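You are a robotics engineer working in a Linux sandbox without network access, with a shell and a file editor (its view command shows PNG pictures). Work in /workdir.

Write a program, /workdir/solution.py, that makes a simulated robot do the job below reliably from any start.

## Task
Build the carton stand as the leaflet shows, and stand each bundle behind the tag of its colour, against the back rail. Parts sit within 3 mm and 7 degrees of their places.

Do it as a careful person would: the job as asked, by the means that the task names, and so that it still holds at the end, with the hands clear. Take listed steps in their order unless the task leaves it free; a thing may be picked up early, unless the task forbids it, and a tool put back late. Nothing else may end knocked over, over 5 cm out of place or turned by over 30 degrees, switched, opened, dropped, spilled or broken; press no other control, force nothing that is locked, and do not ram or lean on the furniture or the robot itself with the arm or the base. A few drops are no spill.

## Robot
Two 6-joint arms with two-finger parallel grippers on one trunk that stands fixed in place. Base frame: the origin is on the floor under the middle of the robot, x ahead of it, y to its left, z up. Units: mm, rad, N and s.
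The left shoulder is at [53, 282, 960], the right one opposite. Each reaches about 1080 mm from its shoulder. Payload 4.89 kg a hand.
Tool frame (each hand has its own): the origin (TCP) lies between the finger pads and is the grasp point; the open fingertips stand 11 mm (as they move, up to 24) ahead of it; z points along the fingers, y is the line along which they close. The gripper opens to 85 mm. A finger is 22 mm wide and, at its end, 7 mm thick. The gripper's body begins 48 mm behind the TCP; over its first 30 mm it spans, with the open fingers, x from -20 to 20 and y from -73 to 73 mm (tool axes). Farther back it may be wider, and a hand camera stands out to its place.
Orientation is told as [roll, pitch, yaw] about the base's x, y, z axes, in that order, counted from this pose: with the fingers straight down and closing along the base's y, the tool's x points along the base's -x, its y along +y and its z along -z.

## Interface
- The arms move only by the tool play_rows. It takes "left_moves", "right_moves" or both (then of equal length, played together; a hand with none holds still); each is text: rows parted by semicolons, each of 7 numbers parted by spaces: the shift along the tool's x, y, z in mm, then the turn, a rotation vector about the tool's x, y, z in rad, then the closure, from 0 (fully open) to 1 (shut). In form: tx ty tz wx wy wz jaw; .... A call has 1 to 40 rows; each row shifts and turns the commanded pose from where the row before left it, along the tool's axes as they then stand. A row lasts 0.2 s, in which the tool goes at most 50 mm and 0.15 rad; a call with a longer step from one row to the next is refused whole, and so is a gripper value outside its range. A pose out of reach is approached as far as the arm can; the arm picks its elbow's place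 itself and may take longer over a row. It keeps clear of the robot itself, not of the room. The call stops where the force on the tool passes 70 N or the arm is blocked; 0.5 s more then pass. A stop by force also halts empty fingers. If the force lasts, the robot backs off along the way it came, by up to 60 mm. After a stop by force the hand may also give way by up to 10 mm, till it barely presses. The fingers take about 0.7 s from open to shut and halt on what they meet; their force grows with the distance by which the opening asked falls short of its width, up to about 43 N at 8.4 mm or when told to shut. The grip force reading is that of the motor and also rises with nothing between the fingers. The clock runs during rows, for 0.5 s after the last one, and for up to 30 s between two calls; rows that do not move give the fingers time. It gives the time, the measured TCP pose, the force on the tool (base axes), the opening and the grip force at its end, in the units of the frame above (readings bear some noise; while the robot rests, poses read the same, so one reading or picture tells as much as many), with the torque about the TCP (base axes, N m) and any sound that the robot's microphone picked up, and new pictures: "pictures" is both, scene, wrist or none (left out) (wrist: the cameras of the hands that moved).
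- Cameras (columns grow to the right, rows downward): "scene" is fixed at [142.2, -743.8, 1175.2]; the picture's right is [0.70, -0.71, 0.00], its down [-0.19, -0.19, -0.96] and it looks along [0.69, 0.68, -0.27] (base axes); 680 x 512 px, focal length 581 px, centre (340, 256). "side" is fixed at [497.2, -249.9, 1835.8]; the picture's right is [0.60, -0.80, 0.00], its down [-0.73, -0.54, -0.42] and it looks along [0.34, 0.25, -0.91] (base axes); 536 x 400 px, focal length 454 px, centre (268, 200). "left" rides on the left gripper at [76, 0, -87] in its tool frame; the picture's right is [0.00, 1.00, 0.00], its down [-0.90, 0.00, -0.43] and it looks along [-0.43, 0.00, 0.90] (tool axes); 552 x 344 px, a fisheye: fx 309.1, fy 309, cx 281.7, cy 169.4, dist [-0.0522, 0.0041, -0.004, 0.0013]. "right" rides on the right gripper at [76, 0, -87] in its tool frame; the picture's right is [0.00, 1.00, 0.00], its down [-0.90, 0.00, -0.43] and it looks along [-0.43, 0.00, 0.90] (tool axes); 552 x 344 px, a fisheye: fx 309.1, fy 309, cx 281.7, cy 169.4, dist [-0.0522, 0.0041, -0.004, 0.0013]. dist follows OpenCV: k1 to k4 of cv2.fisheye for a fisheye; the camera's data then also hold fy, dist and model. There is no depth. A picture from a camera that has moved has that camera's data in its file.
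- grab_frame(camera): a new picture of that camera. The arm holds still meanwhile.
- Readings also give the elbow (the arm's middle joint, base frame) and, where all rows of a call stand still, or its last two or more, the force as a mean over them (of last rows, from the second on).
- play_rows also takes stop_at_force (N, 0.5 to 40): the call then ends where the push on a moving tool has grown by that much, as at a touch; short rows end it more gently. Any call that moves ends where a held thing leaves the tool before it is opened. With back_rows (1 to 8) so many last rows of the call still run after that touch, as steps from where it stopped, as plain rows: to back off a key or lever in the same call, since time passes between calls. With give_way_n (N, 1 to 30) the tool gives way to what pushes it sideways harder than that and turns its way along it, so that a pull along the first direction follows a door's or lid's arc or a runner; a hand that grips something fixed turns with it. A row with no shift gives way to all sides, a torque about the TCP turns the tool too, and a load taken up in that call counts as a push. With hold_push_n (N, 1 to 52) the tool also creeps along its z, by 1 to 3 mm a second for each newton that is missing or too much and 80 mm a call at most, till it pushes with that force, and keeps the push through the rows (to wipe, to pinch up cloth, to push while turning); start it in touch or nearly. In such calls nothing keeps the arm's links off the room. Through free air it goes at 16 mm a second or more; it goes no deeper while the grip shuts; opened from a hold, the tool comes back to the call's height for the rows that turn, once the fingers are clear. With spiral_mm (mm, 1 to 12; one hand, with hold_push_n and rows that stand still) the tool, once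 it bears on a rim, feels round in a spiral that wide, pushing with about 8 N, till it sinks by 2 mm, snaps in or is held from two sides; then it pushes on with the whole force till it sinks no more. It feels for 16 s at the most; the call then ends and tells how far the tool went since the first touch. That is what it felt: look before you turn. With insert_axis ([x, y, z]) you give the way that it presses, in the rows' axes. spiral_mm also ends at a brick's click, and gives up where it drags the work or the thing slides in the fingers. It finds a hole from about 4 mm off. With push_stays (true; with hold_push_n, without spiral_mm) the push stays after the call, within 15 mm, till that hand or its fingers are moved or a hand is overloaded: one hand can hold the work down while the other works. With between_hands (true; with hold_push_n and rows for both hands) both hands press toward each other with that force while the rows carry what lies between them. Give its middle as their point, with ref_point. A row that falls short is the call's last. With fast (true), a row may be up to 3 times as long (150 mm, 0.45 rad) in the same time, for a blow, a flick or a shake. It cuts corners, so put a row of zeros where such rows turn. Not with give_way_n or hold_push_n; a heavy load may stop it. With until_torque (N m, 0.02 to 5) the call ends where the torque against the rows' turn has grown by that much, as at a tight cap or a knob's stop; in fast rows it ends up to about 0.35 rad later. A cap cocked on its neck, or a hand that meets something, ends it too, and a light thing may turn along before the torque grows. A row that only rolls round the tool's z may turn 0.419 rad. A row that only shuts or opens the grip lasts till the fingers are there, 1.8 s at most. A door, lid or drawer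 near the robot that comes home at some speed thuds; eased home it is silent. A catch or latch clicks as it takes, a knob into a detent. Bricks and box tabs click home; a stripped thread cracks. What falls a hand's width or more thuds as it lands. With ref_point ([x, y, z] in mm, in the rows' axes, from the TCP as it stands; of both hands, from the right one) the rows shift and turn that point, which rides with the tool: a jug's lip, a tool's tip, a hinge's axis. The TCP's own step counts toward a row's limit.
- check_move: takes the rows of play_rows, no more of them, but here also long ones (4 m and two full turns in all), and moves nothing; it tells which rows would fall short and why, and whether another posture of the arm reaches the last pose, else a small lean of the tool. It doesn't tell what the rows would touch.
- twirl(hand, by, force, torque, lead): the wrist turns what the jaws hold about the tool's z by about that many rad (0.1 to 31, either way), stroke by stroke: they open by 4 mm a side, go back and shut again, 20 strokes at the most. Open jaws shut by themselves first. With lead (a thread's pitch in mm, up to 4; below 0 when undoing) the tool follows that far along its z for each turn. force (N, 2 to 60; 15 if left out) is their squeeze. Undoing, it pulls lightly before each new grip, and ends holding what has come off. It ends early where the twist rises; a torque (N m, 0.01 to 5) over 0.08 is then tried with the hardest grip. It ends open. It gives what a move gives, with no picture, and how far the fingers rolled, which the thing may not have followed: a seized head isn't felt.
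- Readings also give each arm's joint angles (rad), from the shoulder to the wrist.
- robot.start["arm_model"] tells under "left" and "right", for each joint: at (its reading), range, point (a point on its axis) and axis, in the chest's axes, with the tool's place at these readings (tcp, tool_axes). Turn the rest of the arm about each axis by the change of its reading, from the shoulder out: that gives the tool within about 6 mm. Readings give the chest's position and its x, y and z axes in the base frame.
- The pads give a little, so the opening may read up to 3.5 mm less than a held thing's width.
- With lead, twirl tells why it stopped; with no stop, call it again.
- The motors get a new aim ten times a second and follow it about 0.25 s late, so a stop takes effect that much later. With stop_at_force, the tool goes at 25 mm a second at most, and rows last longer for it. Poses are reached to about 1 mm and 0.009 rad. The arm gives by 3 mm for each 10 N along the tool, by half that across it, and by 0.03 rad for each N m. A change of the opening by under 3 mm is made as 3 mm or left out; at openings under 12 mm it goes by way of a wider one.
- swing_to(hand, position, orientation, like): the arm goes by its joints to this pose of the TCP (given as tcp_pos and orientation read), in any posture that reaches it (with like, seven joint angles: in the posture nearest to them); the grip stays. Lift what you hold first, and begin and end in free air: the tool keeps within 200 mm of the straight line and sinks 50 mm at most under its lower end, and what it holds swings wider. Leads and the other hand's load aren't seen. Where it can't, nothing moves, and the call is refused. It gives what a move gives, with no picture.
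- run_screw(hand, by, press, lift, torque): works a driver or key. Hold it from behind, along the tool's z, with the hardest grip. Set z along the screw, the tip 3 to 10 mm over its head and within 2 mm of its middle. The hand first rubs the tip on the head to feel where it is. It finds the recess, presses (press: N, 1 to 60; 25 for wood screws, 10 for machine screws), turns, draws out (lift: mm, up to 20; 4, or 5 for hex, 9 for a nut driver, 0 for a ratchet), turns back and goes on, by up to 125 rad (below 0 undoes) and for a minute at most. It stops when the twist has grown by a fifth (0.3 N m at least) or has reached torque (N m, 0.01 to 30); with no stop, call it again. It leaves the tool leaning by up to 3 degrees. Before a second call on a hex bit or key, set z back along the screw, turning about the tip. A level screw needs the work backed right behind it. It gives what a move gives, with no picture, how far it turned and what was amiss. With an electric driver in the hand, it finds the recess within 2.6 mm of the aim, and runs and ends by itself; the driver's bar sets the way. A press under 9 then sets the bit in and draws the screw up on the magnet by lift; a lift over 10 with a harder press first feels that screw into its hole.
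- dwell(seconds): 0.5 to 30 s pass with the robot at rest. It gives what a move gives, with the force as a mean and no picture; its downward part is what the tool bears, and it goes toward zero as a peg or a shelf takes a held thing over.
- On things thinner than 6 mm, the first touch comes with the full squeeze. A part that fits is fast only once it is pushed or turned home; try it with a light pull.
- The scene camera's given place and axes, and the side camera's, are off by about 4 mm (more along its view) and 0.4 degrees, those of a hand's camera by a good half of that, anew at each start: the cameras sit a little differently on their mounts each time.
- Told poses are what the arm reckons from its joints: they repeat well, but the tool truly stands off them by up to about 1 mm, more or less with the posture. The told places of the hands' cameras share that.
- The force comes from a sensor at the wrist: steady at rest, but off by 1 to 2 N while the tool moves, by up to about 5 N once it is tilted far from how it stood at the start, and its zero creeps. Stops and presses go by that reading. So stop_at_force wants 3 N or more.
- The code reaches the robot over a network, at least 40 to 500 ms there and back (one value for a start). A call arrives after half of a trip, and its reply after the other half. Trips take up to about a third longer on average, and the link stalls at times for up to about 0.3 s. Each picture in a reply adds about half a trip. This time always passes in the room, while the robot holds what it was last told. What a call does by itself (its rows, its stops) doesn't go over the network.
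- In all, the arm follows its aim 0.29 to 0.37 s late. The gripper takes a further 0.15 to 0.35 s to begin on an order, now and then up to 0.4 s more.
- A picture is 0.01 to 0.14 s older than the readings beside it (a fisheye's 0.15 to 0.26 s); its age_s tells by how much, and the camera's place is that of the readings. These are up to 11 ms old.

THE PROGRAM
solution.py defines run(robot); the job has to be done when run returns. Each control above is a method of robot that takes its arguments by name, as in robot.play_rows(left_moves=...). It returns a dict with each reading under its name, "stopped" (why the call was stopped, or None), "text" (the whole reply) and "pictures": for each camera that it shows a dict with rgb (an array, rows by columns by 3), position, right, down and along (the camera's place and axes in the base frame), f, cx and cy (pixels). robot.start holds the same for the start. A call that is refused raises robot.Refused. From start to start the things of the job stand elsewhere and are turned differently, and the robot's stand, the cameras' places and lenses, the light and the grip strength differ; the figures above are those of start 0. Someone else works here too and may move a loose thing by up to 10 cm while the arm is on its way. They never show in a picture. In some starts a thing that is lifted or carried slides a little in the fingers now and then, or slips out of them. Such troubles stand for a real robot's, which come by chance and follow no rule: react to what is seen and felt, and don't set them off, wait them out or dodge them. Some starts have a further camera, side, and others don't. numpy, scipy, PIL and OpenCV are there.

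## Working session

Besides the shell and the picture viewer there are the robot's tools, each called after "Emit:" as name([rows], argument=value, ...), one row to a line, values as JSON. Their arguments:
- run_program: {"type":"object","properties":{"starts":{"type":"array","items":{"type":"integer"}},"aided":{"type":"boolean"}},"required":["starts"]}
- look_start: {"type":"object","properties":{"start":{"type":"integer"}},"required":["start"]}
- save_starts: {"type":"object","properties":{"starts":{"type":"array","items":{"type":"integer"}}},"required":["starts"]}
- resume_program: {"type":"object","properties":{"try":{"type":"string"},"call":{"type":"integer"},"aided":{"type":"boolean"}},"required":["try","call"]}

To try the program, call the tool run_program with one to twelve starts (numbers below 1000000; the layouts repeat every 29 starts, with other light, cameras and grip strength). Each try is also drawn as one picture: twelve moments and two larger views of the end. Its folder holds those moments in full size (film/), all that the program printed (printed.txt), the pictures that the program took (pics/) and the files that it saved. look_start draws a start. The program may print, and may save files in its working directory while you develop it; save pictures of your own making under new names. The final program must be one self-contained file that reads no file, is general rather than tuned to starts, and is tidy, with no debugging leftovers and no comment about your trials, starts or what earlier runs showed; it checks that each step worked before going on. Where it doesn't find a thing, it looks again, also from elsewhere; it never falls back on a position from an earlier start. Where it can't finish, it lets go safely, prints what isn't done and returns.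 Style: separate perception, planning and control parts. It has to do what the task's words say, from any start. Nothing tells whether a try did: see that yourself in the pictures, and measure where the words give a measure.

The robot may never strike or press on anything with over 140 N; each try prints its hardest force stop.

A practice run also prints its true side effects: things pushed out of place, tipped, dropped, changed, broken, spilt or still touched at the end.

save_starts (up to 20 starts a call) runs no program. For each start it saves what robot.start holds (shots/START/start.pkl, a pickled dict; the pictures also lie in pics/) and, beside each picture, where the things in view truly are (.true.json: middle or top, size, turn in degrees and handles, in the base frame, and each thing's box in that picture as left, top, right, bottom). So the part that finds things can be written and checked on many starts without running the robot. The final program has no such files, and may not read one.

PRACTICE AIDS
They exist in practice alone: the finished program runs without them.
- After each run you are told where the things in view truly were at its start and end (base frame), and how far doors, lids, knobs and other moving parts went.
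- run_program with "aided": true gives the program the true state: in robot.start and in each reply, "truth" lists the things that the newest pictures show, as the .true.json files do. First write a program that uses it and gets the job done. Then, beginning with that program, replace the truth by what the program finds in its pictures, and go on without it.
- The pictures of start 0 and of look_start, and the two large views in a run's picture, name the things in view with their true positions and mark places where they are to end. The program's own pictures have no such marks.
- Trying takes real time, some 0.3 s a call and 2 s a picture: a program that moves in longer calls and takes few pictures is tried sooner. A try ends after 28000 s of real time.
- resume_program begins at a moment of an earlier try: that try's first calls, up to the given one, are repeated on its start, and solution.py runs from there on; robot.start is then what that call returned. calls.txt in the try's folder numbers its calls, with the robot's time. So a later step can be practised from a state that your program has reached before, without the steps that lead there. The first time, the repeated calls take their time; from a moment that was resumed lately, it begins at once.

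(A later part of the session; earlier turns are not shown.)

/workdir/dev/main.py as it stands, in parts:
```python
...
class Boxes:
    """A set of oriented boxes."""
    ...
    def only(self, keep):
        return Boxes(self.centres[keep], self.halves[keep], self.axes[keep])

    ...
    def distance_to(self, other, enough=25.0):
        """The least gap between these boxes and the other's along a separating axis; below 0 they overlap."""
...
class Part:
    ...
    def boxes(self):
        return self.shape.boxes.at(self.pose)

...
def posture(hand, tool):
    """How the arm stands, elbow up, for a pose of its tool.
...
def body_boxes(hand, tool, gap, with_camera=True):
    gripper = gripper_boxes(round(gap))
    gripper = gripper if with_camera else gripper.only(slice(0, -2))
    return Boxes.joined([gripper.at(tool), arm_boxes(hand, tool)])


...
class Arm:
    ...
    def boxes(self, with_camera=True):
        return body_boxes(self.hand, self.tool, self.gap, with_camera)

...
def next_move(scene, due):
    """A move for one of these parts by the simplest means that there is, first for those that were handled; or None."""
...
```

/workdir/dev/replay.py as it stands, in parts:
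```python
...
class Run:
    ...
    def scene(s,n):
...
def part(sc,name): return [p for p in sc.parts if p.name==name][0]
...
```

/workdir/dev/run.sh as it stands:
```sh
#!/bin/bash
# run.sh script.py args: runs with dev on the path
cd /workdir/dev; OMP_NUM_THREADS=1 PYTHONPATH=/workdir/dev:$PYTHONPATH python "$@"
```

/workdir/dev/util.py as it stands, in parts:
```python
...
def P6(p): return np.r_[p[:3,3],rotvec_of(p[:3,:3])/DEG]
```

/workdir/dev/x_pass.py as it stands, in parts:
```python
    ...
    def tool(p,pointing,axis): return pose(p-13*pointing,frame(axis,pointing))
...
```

View /workdir/dev/a.png

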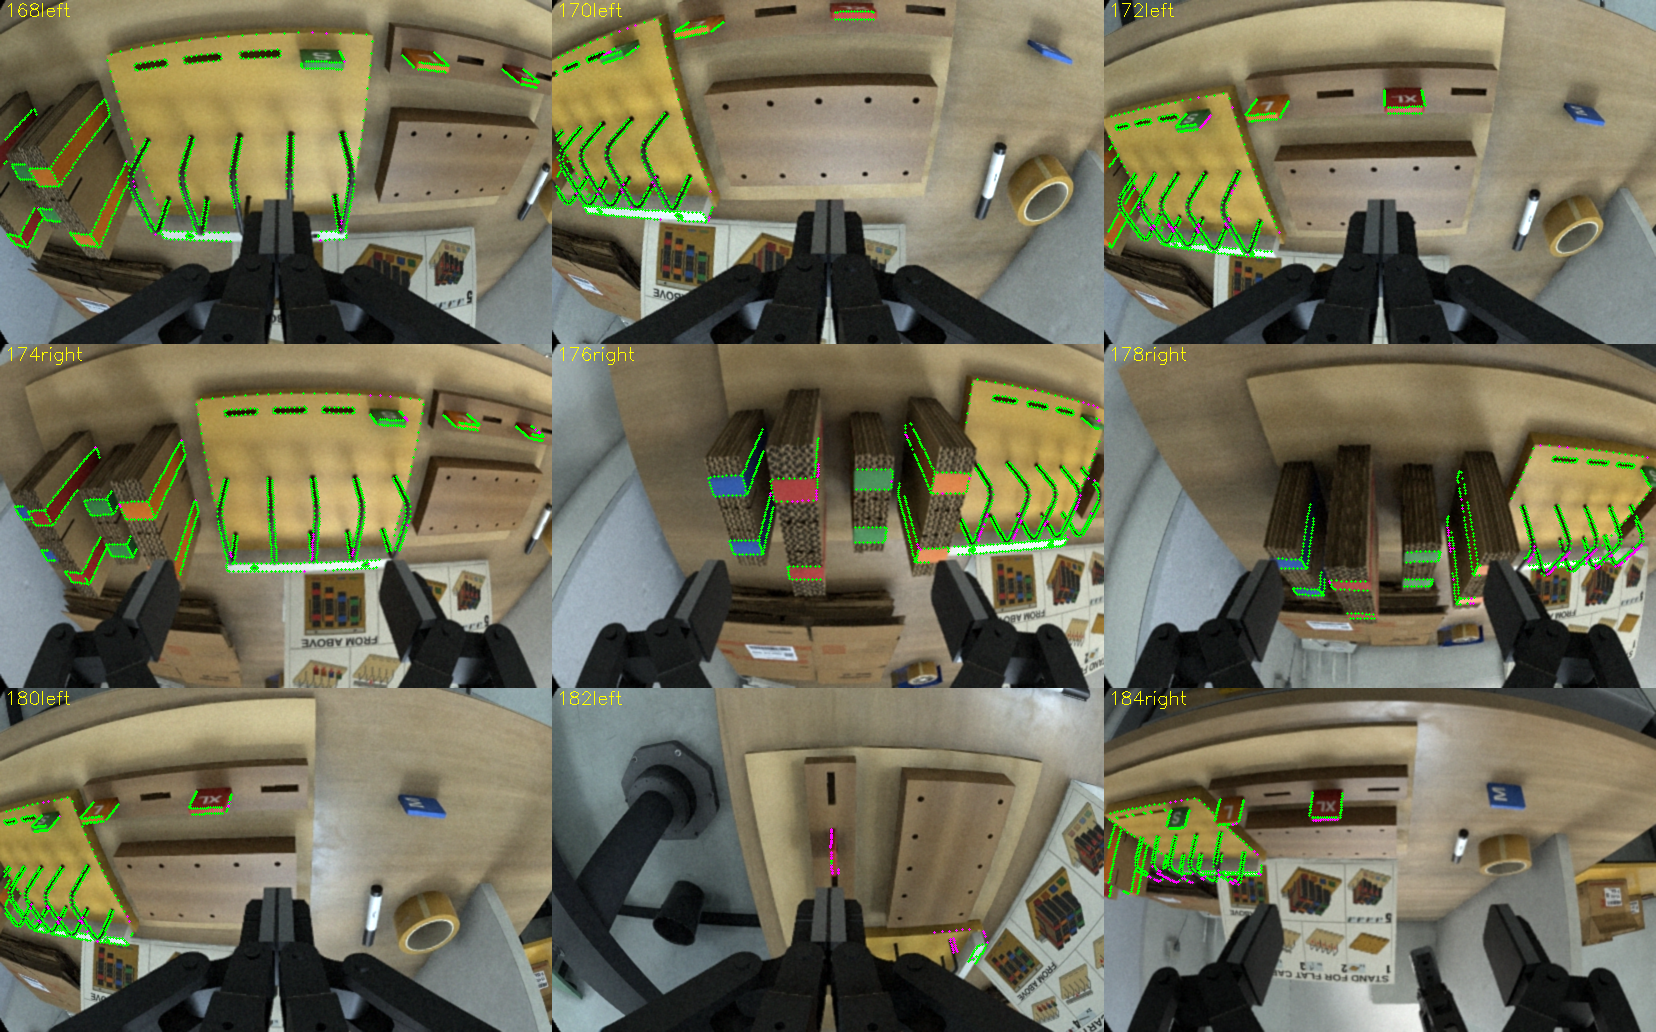

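View /workdir/runs/019_start36/film.png

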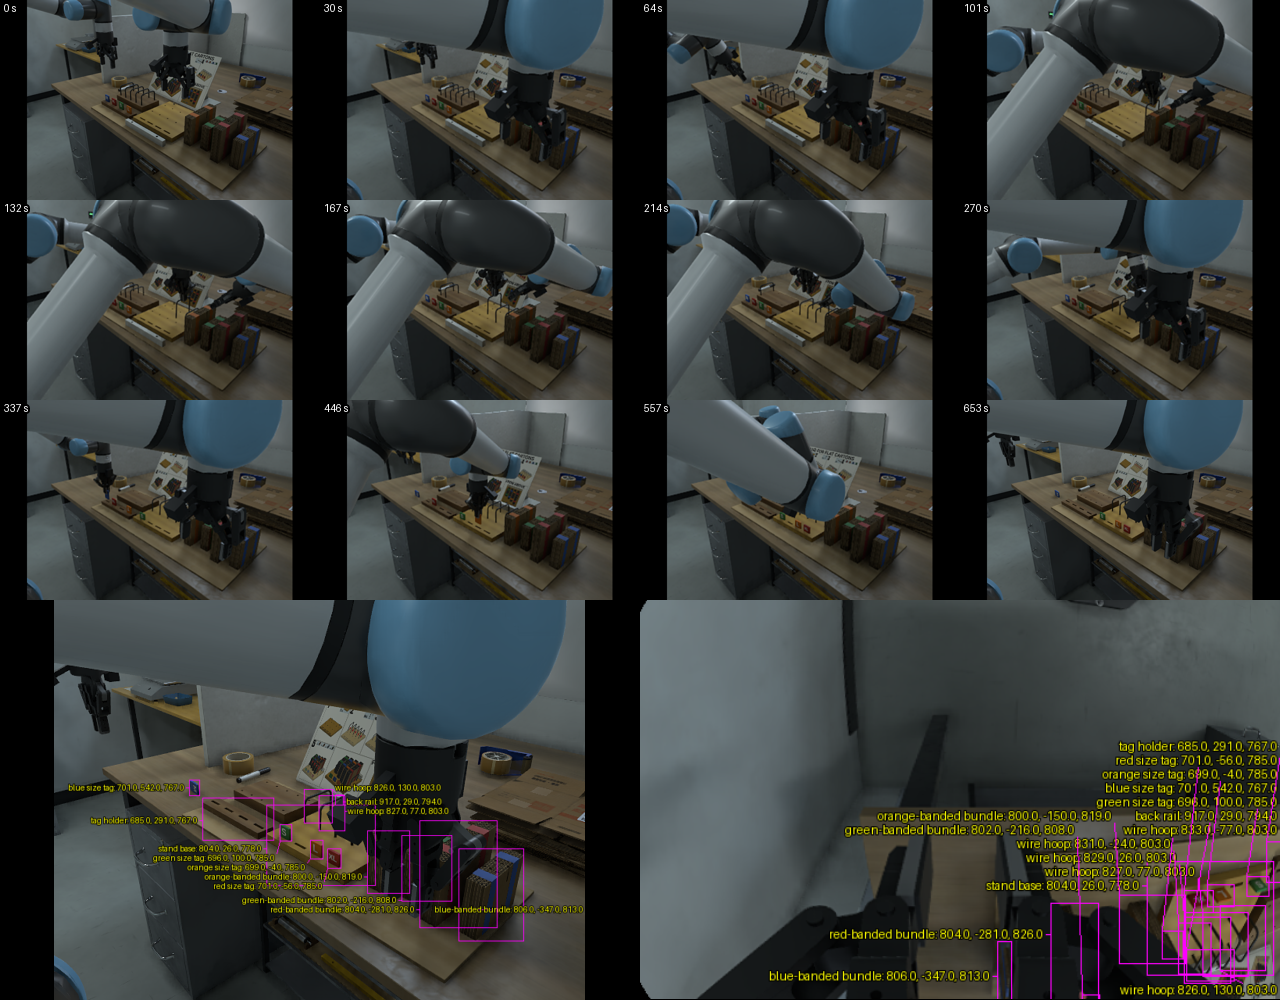

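```bash
cd /workdir/dev; cat > /tmp/v.py <<'E'
from replay import *
r=Run('019_start36');sc=r.scene(258);t=part(sc,'blue tag')
print(sc.spread,t.holder.centres)
t.holder=Boxes();print(type(next_move(sc,[t])))
r=Run('019_start34')
for n in sorted(r.snaps):
    if 267<n<325:
        sc=r.scene(n);a,b=sc.arms.values()
        print(n,r.snaps[n]['hand'],P6(a.tool),P6(b.tool),a.boxes().distance_to(b.boxes(),100))
E
./run.sh /tmp/v.py; sed -n '/^\[26[7-9]/p;/^\[2[7-9][0-9]/p;/^\[3[0-2][0-9]/p' ../runs/019_start34/log.txt | grep -v "PART\|fit hoop\|fit bundle\|fit rail" | cut -c1-190 | awk '!/fit tag [^o]/' | head -90
```

```text
[[ 626.22 -366.69]
 [ 932.88  553.9 ]] [[684.22 520.79 766.38]]
<class 'main.Pick'>
271 right [ 440.2   419.7  1039.     -0.18  179.94    0.18] [ 723.1    64.7   856.9  -116.98  117.31   17.37] 100
277 left [593.7  -96.7  910.4   -0.07 120.41   0.12] [ 729.6   -88.1   851.    103.92 -104.18   37.73] 47.2235306982564
278 right [593.7  -96.7  910.4   -0.07 120.41   0.12] [ 729.6   -88.1   851.    103.92 -104.18   37.73] 47.2235306982564
282 left [ 649.4    76.5   970.8  -127.23  110.2   -63.54] [ 729.7   -87.7   968.3   103.92 -104.18   37.73] 40.89861737004357
284 left [676.3  209.6  997.    -0.15 149.81   0.04] [ 729.7   -87.7   968.4   103.92 -104.18   37.73] 67.44609320031998
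286 left [597.1  209.5  997.1   -0.3  149.8    0.08] [ 729.7   -87.5   968.4   103.92 -104.18   37.73] 100
292 left [ 649.3    76.2   971.5  -127.41  110.4   -62.89] [ 730.1   -88.1   967.8   103.92 -104.18   37.73] 39.62881152270679
294 left [676.8  209.4  998.4   -0.21 149.69   0.27] [ 730.    -88.1   967.8   103.92 -104.18   37.73] 65.87228739548024
296 left [596.3  208.8  997.6   -0.23 150.21   0.34] [ 730.    -88.    967.8   103.92 -104.18   37.73] 99.88315079685786
303 left [ 805.5   131.1   969.7    49.47 -143.4    49.36] [ 729.4   -87.9   968.3   103.92 -104.18   37.73] 33.61089964429948
305 left [815.4  208.8  975.1   -0.18 179.89  -0.18] [ 729.4   -87.8   968.2   103.92 -104.18   37.73] 37.14671445875722
307 left [597.1  208.7  997.9    0.03 150.09   0.13] [ 729.4   -87.8   968.2   103.92 -104.18   37.73] 99.69030207859976
310 left [553.5    3.9  931.7   31.19 116.8  -17.92] [ 729.3   -88.9   851.4   103.92 -104.18   37.73] 53.81451322591248
311 right [553.5    3.9  931.7   31.19 116.8  -17.92] [ 729.3   -88.9   851.4   103.92 -104.18   37.73] 53.81451322591248
315 left [ 648.7    75.6   970.2   127.28 -110.1    63.59] [ 729.    -88.4   968.3   103.92 -104.18   37.73] 41.306967558371625
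317 left [677.2  208.5  997.1    0.19 149.81  -0.19] [ 729.    -88.4   968.3   103.92 -104.18   37.73] 66.58538667925066
319 left [597.1  208.4  997.4    0.19 149.81  -0.19] [ 728.9   -88.3   968.3   103.92 -104.18   37.73] 99.99644225534821
322 left [597.3  208.3  997.4    0.19 149.81  -0.19] [ 729.2   -88.5   851.8   103.92 -104.18   37.73] 95.64897984684033
323 right [597.3  208.3  997.4    0.19 149.81  -0.19] [ 729.2   -88.5   851.8   103.92 -104.18   37.73] 95.64897984684033
[267   664s]    fit tag orange [261, 255, 267, 249] sup 1.00 n 268 moved [ 1.53  1.17  0.49 -1.65  4.11 -0.71] to [724.42  76.77 801.16]
[267   664s] FOUND orange tag [725.  98. 788.] up [0.02 0.85 0.53]
[267   664s] PICK orange tag    right cost  6.5 site [ 0.  0. 41.] w 6 tilt 18 roll  -65 str 679 room 6.1 open 24 at [724.  80. 809.] cpu 0.5
[268   673s]    play left 17  at [ 440.1  419.8 1039. ] err [ 0.1  -0.2   0.73  0.11 -0.06  0.11] F [0.2 0.2 0.8] gap 24.1 0.0  
[269   675s]    play right 6  at [723.1  64.7 856.9] err [-0.38 -0.36  0.32  0.13 -0.17  0.2 ] F [ 1.5 -0.7  0.8] gap 0.0 17.3  
[270   677s]    play right 3  at [723.1  64.7 856.9] err [-0.23 -0.22  0.19  0.08 -0.1   0.12] F [ 1.4 -0.6  0.6] gap 24.1 0.0  
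[271   677s]    fit tag orange [271] sup 1.00 n 30 moved [ 0.17 -0.01  0.   -0.    0.02 -0.19] to [725.38 119.07 774.53]
[272   681s]    play right 12 {'stop_at_force': 6} at [724.8  80.7 808.8] err [ 0.4   0.36 -0.18  0.13 -0.2   0.39] F [ 1.8 -1.2  0.9] gap 24.1 0.0  
[273   683s]    play right 3  at [724.8  80.6 809. ] err [ 0.4   0.26  0.02 -0.1  -0.03  0.04] F [ 1.9 -1.   0.5] gap 6.0 19.9  
[274   686s]    play right 10 {'stop_at_force': 15} at [724.9  80.8 849.2] err [ 0.49  0.46  0.22 -0.1  -0.03  0.04] F [ 1.7 -0.6 -1. ] gap 6.0 19.1  
[274   686s] PUT  orange tag    right cost  4.2 site [ 0.  0. 41.] w 6 tilt 40 roll  -56 str 727 room 5.5 open 24 lean 0 cpu 0.0
[275   691s]    play right 20  at [729.6 -87.9 851. ] err [ 0.62  0.14 -0.42  0.01  0.09 -0.03] F [-0.7  0.2  0.3] gap 6.0 19.3  
[276   696s]    play left 17  at [593.7 -96.7 910.4] err [-0.52 -0.29 -0.29  0.06  0.41  0.1 ] F [0.5 1.4 4.4] gap 24.1 0.1  
[278   696s]    fit base yellow [277, 278] sup 0.90 n 720 moved [ 0.24  0.59 -0.03  0.09  0.01  0.03] to [835.26 -70.23 780.24]
[278   696s]    fit tag orange [277, 278] sup 0.18 n 45 moved [ 0.07  0.01 -0.24  0.02  0.01  0.  ] to [729.56 -96.6  799.61]
[278   696s]    fit base yellow [277, 278] sup 0.91 n 719 moved [ 0.39  0.73 -0.12  0.16  0.03  0.06] to [835.42 -70.09 780.15]
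[278   696s]    fit tag orange [277, 278] sup 0.30 n 43 moved [ 0.01  4.86 -1.74 -0.11 -0.   -0.  ] to [729.51 -91.74 798.11]
[278   696s]    fit base yellow [277, 278] sup 0.91 n 720 moved [ 0.39  0.73 -0.13  0.16  0.03  0.06] to [835.41 -70.09 780.14]
[278   696s]    fit tag orange [277, 278] sup 0.24 n 49 moved [ 0.05  4.83  0.   -0.28 -0.03 -0.  ] to [729.53 -91.78 791.85]
[278   696s]    fit base yellow [277, 278] sup 0.91 n 719 moved [ 0.4   0.73 -0.12  0.16  0.03  0.06] to [835.42 -70.08 780.16]
[278   696s]    fit tag orange [277, 278] sup 0.18 n 56 moved [ 0.04  5.2   0.    0.52 -0.02 -0.  ] to [729.51 -91.41 783.86]
[278   696s]    fit base yellow [277, 278] sup 0.91 n 718 moved [ 0.41  0.72 -0.11  0.17  0.03  0.07] to [835.43 -70.1  780.16]
[278   696s]    fit tag orange [277, 278] sup 0.21 n 43 moved [ 0.05  5.54  0.01  0.86 -0.02 -0.  ] to [729.5  -91.07 774.86]
[278   696s]    fit base yellow [277, 278] sup 0.91 n 722 moved [ 0.04  0.73 -0.11  0.16  0.04  0.06] to [835.06 -70.09 780.16]
[278   696s]    fit tag orange [277, 278] sup 0.36 n 44 moved [ 0.38 -2.27 -1.45 -9.81  0.19  0.13] to [729.9  -90.73 799.22]
[278   696s]    fit base yellow [277, 278] sup 0.92 n 729 moved [ 0.26  0.76 -0.1   0.16  0.03  0.06] to [835.28 -70.06 780.18]
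[278   696s]    fit tag orange [277, 278] sup 0.13 n 46 moved [ 0.08  1.07 -3.89  1.53  0.15  0.03] to [ 729.56 -103.68  796.78]
[278   696s]    fit base yellow [277, 278] sup 0.91 n 721 moved [ 0.25  0.79 -0.13  0.16  0.03  0.06] to [835.28 -70.03 780.14]
[278   696s]    fit tag orange [277, 278] sup 0.36 n 47 moved [ 0.18 -3.67  1.28 -1.53  0.01  0.05] to [729.74 -82.44 805.22]
[278   696s]    fit base yellow [277, 278] sup 0.93 n 719 moved [ 0.09  0.8  -0.12  0.16  0.04  0.06] to [835.11 -70.02 780.15]
[278   696s]    fit tag orange [277, 278] sup 0.47 n 56 moved [ 0.25 -5.35  2.87 -3.04  0.38  0.04] to [ 729.7  -119.79  806.8 ]
[278   696s] TROUBLE the orange tag was not seen in the hand, over the stand
[279   701s]    play left 5  at [594.3 -96.8 957.4] err [  0.6   -0.1  -10.87  -0.     0.    -0.  ] F [0.5 0.8 4. ] gap 24.1 0.1  ['left hand out of reach, approached as far as the arm can: 
[280   704s]    play right 7  at [729.7 -87.7 968.4] err [ 0.1   0.2   0.13 -0.   -0.    0.  ] F [-1.6 -0.1 -1. ] gap 6.0 20.0  
[281   709s]    play left 20  at [649.4  76.5 970.8] err [ 0.42  0.14  0.33  0.09 -0.02  0.02] F [0.1 1.6 2.6] gap 24.1 0.1  
[283   715s]    play left 19  at [676.3 209.6 997. ] err [-0.71  0.42 -0.44  0.   -0.19  0.11] F [0.  1.  3.1] gap 24.1 0.1  
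[285   718s]    play left 5  at [597.1 209.5 997.1] err [ 0.09  0.32 -0.34  0.   -0.19  0.23] F [0.4 1.2 2.9] gap 24.1 0.0  
[286   718s]    fit base yellow [286, 284, 282] sup 0.94 n 1918 moved [ 0.   -0.38 -0.38  0.07  0.13  0.06] to [835.03 -71.2  779.89]
[286   718s] PUT  orange tag    right cost  3.2 site [ 0.  0. 41.] w 6 tilt 40 roll  -57 str 727 room 5.5 open 24 lean 0 cpu 0.0
[287   722s]    play right 7  at [729.8 -88.4 850.8] err [ 0.8   0.12 -0.62  0.01  0.09 -0.09] F [-1.3  0.2  0.1] gap 6.0 20.4  
[288   725s]    play left 12  at [539.7 -38.6 943.8] err [12.22 58.31 12.85 -0.29  5.8  -0.15] F [0.6 1.2 4.5] gap 24.1 0.0  ['left hand out of reach, approached as far as the arm can: row 9
[288   725s] TROUBLE the left arm did not get there: it fell short
[289   726s]    play left 5  at [539.7 -38.5 944.7] err [  0.     0.1  -23.57  -0.     0.    -0.11] F [0.5 1.4 4.2] gap 24.1 0.0  ['left hand out of reach, approached as far as the arm can: 
[290   729s]    play right 7  at [730.  -88.2 967.8] err [ 0.2   0.1  -0.47  0.   -0.   -0.  ] F [-1.2  0.  -0.3] gap 6.0 19.0  
[291   735s]    play left 25  at [649.3  76.2 971.5] err [ 0.31  0.22  1.03  0.38  0.33 -0.  ] F [0.4 1.1 2.5] gap 24.1 0.1  
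[293   741s]    play left 19  at [676.8 209.4 998.4] err [-0.21  0.6   0.96  0.15 -0.31  0.2 ] F [0.4 0.7 2.6] gap 24.1 0.1  
[295   744s]    play left 5  at [596.3 208.8 997.6] err [-0.71 -0.    0.16  0.2   0.21  0.23] F [0.6 1.2 2.8] gap 24.1 0.2  
[296   744s]    fit base yellow [296, 294, 292] sup 0.94 n 1923 moved [ 0.1  -0.13 -0.44  0.08  0.11  0.02] to [835.13 -71.32 779.84]
[296   744s] PUT  orange tag    right cost  3.2 site [ 0.  0. 41.] w 6 tilt 40 roll  -57 str 727 room 5.5 open 24 lean 0 cpu 0.0
[297   748s]    play right 7  at [729.2 -87.8 851.1] err [ 0.09  0.88 -0.32  0.01  0.09 -0.11] F [-1.3  0.1  0.6] gap 6.0 19.6  
[298   757s]    play left 40  at [ 544.3  -67.7 1082.2] err [-0.71 -0.51 87.37  0.02 -0.23 -0.1 ] F [0.5 1.7 3.3] gap 24.1 0.0  ['left hand out of reach, approached as far as the arm can: ro
[299   758s]    play left 3  at [ 544.2  -67.6 1082.2] err [ -0.81  -0.41 127.37   0.12  -0.17   0.02] F [0.5 1.5 3.9] gap 24.1 0.0  ['left hand out of reach, approached as far as the arm ca
[299   758s] TROUBLE the left arm did not get there: it fell short
[300   767s]    play left 31  at [ 441.   420.4 1038.8] err [ 1.    0.4   0.53 -0.23  0.17 -0.23] F [0.1 0.7 0.6] gap 24.1 0.2  
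[301   770s]    play right 7  at [729.3 -87.8 968.3] err [ 0.1   0.    0.03  0.   -0.   -0.  ] F [-1.   0.  -0.3] gap 6.0 19.9  
[302   774s]    play left 15  at [805.5 131.1 969.7] err [ 0.57 -0.32 -0.77  0.14  0.11 -0.19] F [ 0.5  0.7 -1.2] gap 24.1 0.0  
[304   778s]    play left 12  at [815.4 208.8 975.1] err [-0.5   0.12 -0.74 -0.11 -0.11  0.11] F [0.3 0.1 0. ] gap 24.1 0.0  
[306   782s]    play left 9  at [597.1 208.7 997.9] err [-0.01  0.02  0.46  0.1   0.09 -0.  ] F [0.8 0.9 2. ] gap 24.1 0.1  
[307   782s]    fit base yellow [307, 305, 303] sup 0.96 n 1895 moved [-0.25  0.12 -0.07  0.11  0.1  -0.04] to [834.89 -71.2  780.2 ]
[307   782s] PUT  orange tag    right cost  3.2 site [ 0.  0. 41.] w 6 tilt 40 roll  -57 str 727 room 5.5 open 24 lean 0 cpu 0.0
[308   785s]    play right 7  at [729.2 -88.8 851.3] err [ 0.35 -0.32 -0.12  0.01  0.09 -0.06] F [-1.1  1.1  0.7] gap 6.0 19.5  
[309   789s]    play left 10  at [553.5   3.9 931.7] err [-0.47  0.09  0.25  0.06 -0.02  0.13] F [0.8 1.6 3.1] gap 24.1 0.1  
[311   789s]    fit base yellow [310, 311] sup 0.93 n 727 moved [0.26 0.75 0.08 0.1  0.06 0.01] to [835.14 -70.45 780.35]
[311   789s]    fit tag orange [310, 311] sup 0.18 n 49 moved [-0.1  -0.18 -0.09 -0.02 -0.   -0.  ] to [729.1  -97.59 800.16]
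[311   789s]    fit base yellow [310, 311] sup 0.92 n 737 moved [-0.03  1.06  0.13  0.17  0.13  0.01] to [834.86 -70.14 780.4 ]
[311   789s]    fit tag orange [310, 311] sup 0.23 n 47 moved [ 0.36  7.48  3.33  6.06 -0.02  0.06] to [729.55 -89.92 803.58]
[311   789s]    fit base yellow [310, 311] sup 0.92 n 737 moved [0.2  1.02 0.12 0.17 0.12 0.01] to [835.08 -70.18 780.4 ]
[311   789s]    fit tag orange [310, 311] sup 0.06 n 47 moved [ 0.14  9.07  0.12  4.04 -0.09  0.  ] to [729.33 -88.34 792.38]
[311   789s]    fit base yellow [310, 311] sup 0.94 n 727 moved [0.21 1.07 0.11 0.17 0.11 0.01] to [835.1  -70.13 780.38]
[311   789s]    fit tag orange [310, 311] sup 0.12 n 56 moved [ 0.05 -2.14  3.04 -1.83 -0.03  0.  ] to [729.22 -99.55 787.29]
[311   789s]    fit base yellow [310, 311] sup 0.93 n 720 moved [0.24 1.06 0.11 0.16 0.12 0.02] to [835.12 -70.15 780.38]
[311   789s]    fit tag orange [310, 311] sup 0.08 n 48 moved [-0.03 -1.44  0.01 -1.    0.02  0.  ] to [729.13 -98.85 775.26]
[311   789s]    fit base yellow [310, 311] sup 0.92 n 737 moved [0.16 1.05 0.14 0.17 0.12 0.01] to [835.04 -70.15 780.41]
[311   789s]    fit tag orange [310, 311] sup 0.18 n 45 moved [ 0.1   3.67  0.09  1.42 -0.    0.02] to [729.32 -85.59 801.17]
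[311   789s]    fit base yellow [310, 311] sup 0.94 n 729 moved [-0.    1.07  0.15  0.18  0.13  0.01] to [834.88 -70.13 780.43]
[311   789s]    fit tag orange [310, 311] sup 0.14 n 49 moved [ 0.18  2.99 -0.31  1.56  0.17  0.05] to [ 729.36 -102.56  800.76]
[311   789s]    fit base yellow [310, 311] sup 0.93 n 734 moved [0.28 1.06 0.13 0.17 0.11 0.01] to [835.17 -70.15 780.4 ]
[311   789s]    fit tag orange [310, 311] sup 0.16 n 43 moved [-0.08  0.41 -0.5  -0.8   0.03 -0.03] to [729.17 -79.16 803.84]
[311   789s]    fit base yellow [310, 311] sup 0.95 n 726 moved [-0.02  1.13  0.13  0.19  0.13  0.01] to [834.87 -70.07 780.4 ]
[311   789s]    fit tag orange [310, 311] sup 0.44 n 51 moved [ 0.17 -4.55  2.32 -0.12  0.21 -0.01] to [ 729.32 -119.79  806.65]
[311   789s] TROUBLE the orange tag was not seen in the hand, over the stand
[312   794s]    play left 5  at [553.5   4.2 968.2] err [ 0.    0.3  -0.07  0.   -0.    0.  ] F [1.1 1.8 2.7] gap 24.1 0.2  
[313   796s]    play right 7  at [729.  -88.4 968.4] err [-0.2   0.3   0.13 -0.   -0.    0.  ] F [-0.9  0.5 -0.5] gap 6.0 19.7  
[314   802s]    play left 23  at [648.7  75.6 970.2] err [-0.14 -0.37 -0.27 -0.08  0.08  0.02] F [0.7 1.6 2.3] gap 24.1 0.0  
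[316   808s]    play left 19  at [677.2 208.5 997.1] err [ 0.33 -0.3  -0.34 -0.1  -0.19 -0.17] F [0.4 1.  2.5] gap 24.1 0.0  
[318   811s]    play left 6  at [597.1 208.4 997.4] err [ 0.23 -0.4  -0.04 -0.1  -0.19 -0.17] F [0.2 1.3 2.9] gap 24.1 0.0  
[319   811s]    fit base yellow [319, 317, 315] sup 0.95 n 1938 moved [ 0.03 -0.15 -0.44  0.08  0.14  0.01] to [834.92 -71.35 779.83]
[319   811s] PUT  orange tag    right cost  3.2 site [ 0.  0. 41.] w 6 tilt 40 roll  -57 str 727 room 5.5 open 24 lean 0 cpu 0.0
[320   815s]    play right 7  at [729.2 -88.5 851.7] err [ 0.31  0.15  0.28  0.01  0.09 -0.08] F [-2.1  0.6  0.7] gap 6.0 20.0  
[321   817s]    play left 2  at [597.3 208.3 997.4] err [0. 0. 0. 0. 0. 0.] F [0.3 1.2 2.7] gap 24.1 0.1  
```

```bash
cd /workdir/dev; grep "^\[32[1-9]" ../runs/019_start34/log.txt | grep -v "fit base" | cut -c1-170; ./run.sh replay.py 019_start34 277 278 310 322 && echo ok
```

```text
[321   817s]    play left 2  at [597.3 208.3 997.4] err [0. 0. 0. 0. 0. 0.] F [0.3 1.2 2.7] gap 24.1 0.1  
[323   817s]    fit tag orange [322, 323] sup 0.12 n 48 moved [-0.04  0.01 -0.08  0.01 -0.   -0.  ] to [729.06 -97.   800.57]
[323   817s]    fit tag orange [322, 323] sup 0.00 n 49 moved [-0.27  1.7  -7.05  2.37  0.22 -0.02] to [728.83 -95.31 793.6 ]
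[323   817s]    fit tag orange [322, 323] sup 0.08 n 51 moved [-0.21  0.17 -3.26  0.9   0.17 -0.02] to [728.87 -96.84 789.39]
[323   817s]    fit tag orange [322, 323] sup 0.14 n 44 moved [-0.13 -2.09 -4.6  -1.66  0.05  0.01] to [728.94 -99.1  780.05]
[323   817s]    fit tag orange [322, 323] sup 0.11 n 46 moved [ 0.04 -0.89  3.02 -0.19 -0.01 -0.01] to [729.1  -97.9  778.67]
[323   817s]    fit tag orange [322, 323] sup 0.09 n 45 moved [ 0.11  4.11  0.08  2.09 -0.1   0.  ] to [729.24 -84.75 801.55]
[323   817s]    fit tag orange [322, 323] sup 1.00 n 58 moved [ -0.85 -16.99  -8.24 -10.59   0.93   0.06] to [ 728.22 -122.15  793.22]
[323   817s] REPLAN orange tag
[323   817s] PUT  orange tag    right cost  2.1 site [ 0.  0. 41.] w 6 tilt 18 roll  -67 str 679 room 8.7 open 24 lean 0 cpu 0.0
[324   822s]    play right 7  at [729.  -87.2 867.3] err [-0.04 -0.32  0.05 -0.06 -0.13  0.17] F [ 0.5  0.6 -1. ] gap 6.0 19.8  
[325   826s]    play left 12  at [ 547.3 -127.3  957.8] err [ 0.09 -0.5   0.09  0.02  0.08 -0.1 ] F [0.5 1.  3.5] gap 24.1 0.1  
[327   826s]    fit tag orange [326, 327] sup 0.79 n 63 moved [ 0.27 -0.67 -0.53 -0.34  0.05  0.02] to [729.45 -97.01 799.8 ]
[327   826s]    fit tag orange [326, 327] sup 0.92 n 65 moved [ 0.31 -2.64 -1.27 -2.71  0.08  0.06] to [729.48 -98.98 799.07]
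[328   830s]    play right 5 {'stop_at_force': 8} at [729.2 -87.7 862.3] err [0.09 0.08 0.   0.03 0.06 0.24] F [ 0.7 -0.2  0.1] gap 6.0 19.5  
[329   834s]    play right 19 {'stop_at_force': 6} at [729.2 -87.9 831. ] err [ 0.09 -0.12  3.92  0.03  0.06  0.24] F [-0.4  0.5 -0.4] gap 6.0 19.6  
ok
```

View /workdir/dev/a.png

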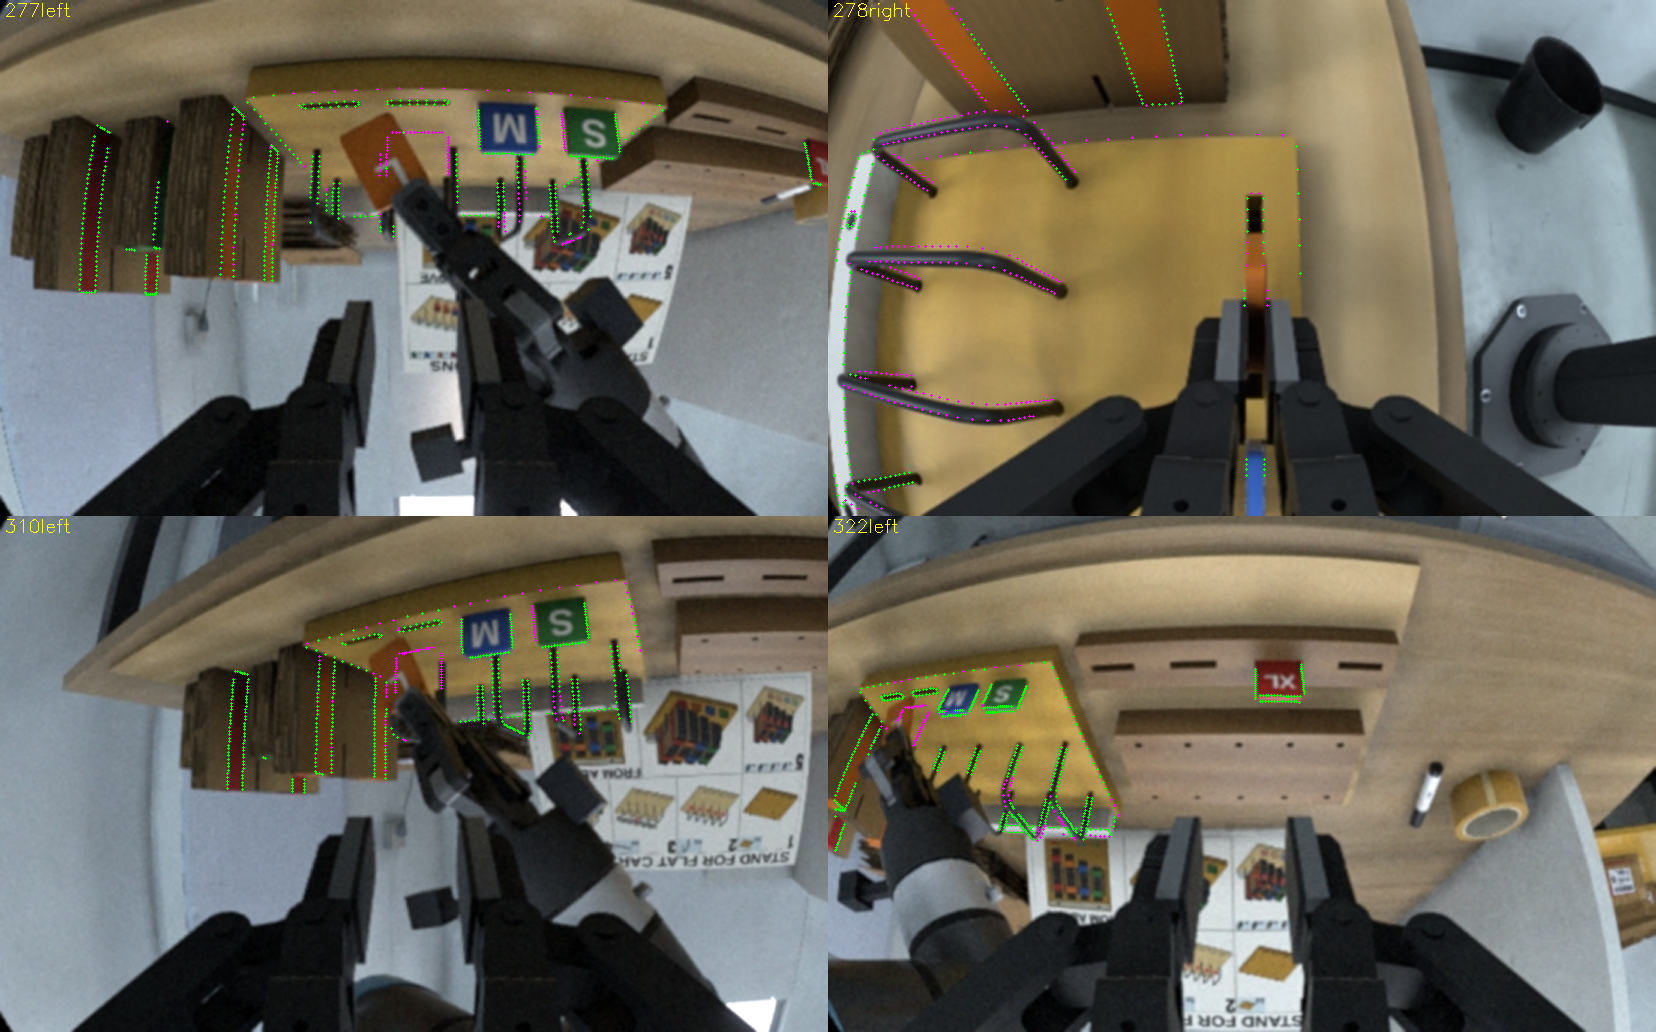

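```bash
cd /workdir/dev; grep -l "would meet" ../runs/*/log.txt; grep -h "would meet" ../runs/*/log.txt | sed 's/.*would meet/would meet/' | cut -c1-60 | sort | uniq -c; cat > /tmp/v.py <<'E'
from replay import *
r=Run('019_start34');sc=r.scene(277);a,b=sc.arms.values()
for z in (910,930,945,957,968):
    t=a.tool.copy();t[2,3]=z
    A=body_boxes('left',t,24);B=b.boxes()
    d=np.array([[A.only(slice(i,i+1)).distance_to(B.only(slice(j,j+1)),200) for j in range(len(B.centres))] for i in range(len(A.centres))])
    print(z,d.min(),np.unravel_index(d.argmin(),d.shape),len(d), 'arm-arm',d[-4:,-4:].min(), 'grip-arm',d[:-4,-4:].min(),d[-4:,:-4].min())
print(posture('left',a.tool).joints,posture('right',b.tool).joints)
E
./run.sh /tmp/v.py; grep -n "^279\|^288\|^289\|^298" ../runs/019_start34/calls.txt | cut -c1-400
```

```text
../runs/019_start34/log.txt
      1 would meet the other arm; short by 25.0 mm and 0.035 rad)']
      1 would meet the other arm; short by 28.0 mm and 0.0 rad)']
      1 would meet the other arm; short by 8.0 mm and 0.0 rad)']
      2 would meet the other arm; short by 9.0 mm and 0.0 rad)']
910 47.22520825729916 (np.int64(0), np.int64(3)) 22 arm-arm 74.54901347660126 grip-arm 67.71126846069828 150.9966658542932
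930 46.77691651947558 (np.int64(0), np.int64(5)) 22 arm-arm 58.34193410463135 grip-arm 48.992777777106994 165.0579156326351
945 36.686025552824745 (np.int64(15), np.int64(18)) 22 arm-arm 46.186624575653894 grip-arm 36.686025552824745 175.44939990521482
957 26.961777929642807 (np.int64(15), np.int64(18)) 22 arm-arm 36.46237695247197 grip-arm 26.961777929642807 175.50935985620794
968 18.047884275059346 (np.int64(15), np.int64(18)) 22 arm-arm 27.54848329788851 grip-arm 18.047884275059346 176.97070524994385
[[ 261.93  206.85 1267.36]
 [ 429.92   37.79  956.14]
 [ 339.83  -51.73  956.14]
 [ 385.    -97.18 1032.91]
 [ 497.11  -96.92  967.1 ]] [[ 372.07 -255.09 1196.84]
 [ 703.99  -88.03 1071.99]
 [ 646.89   25.41 1071.99]
 [ 730.36   67.43 1036.4 ]
 [ 729.95  -16.12  936.81]]
279:279 701.2 s play_rows
288:288 724.9 s play_rows
289:289 726.4 s play_rows
298:298 757.2 s play_rows
```

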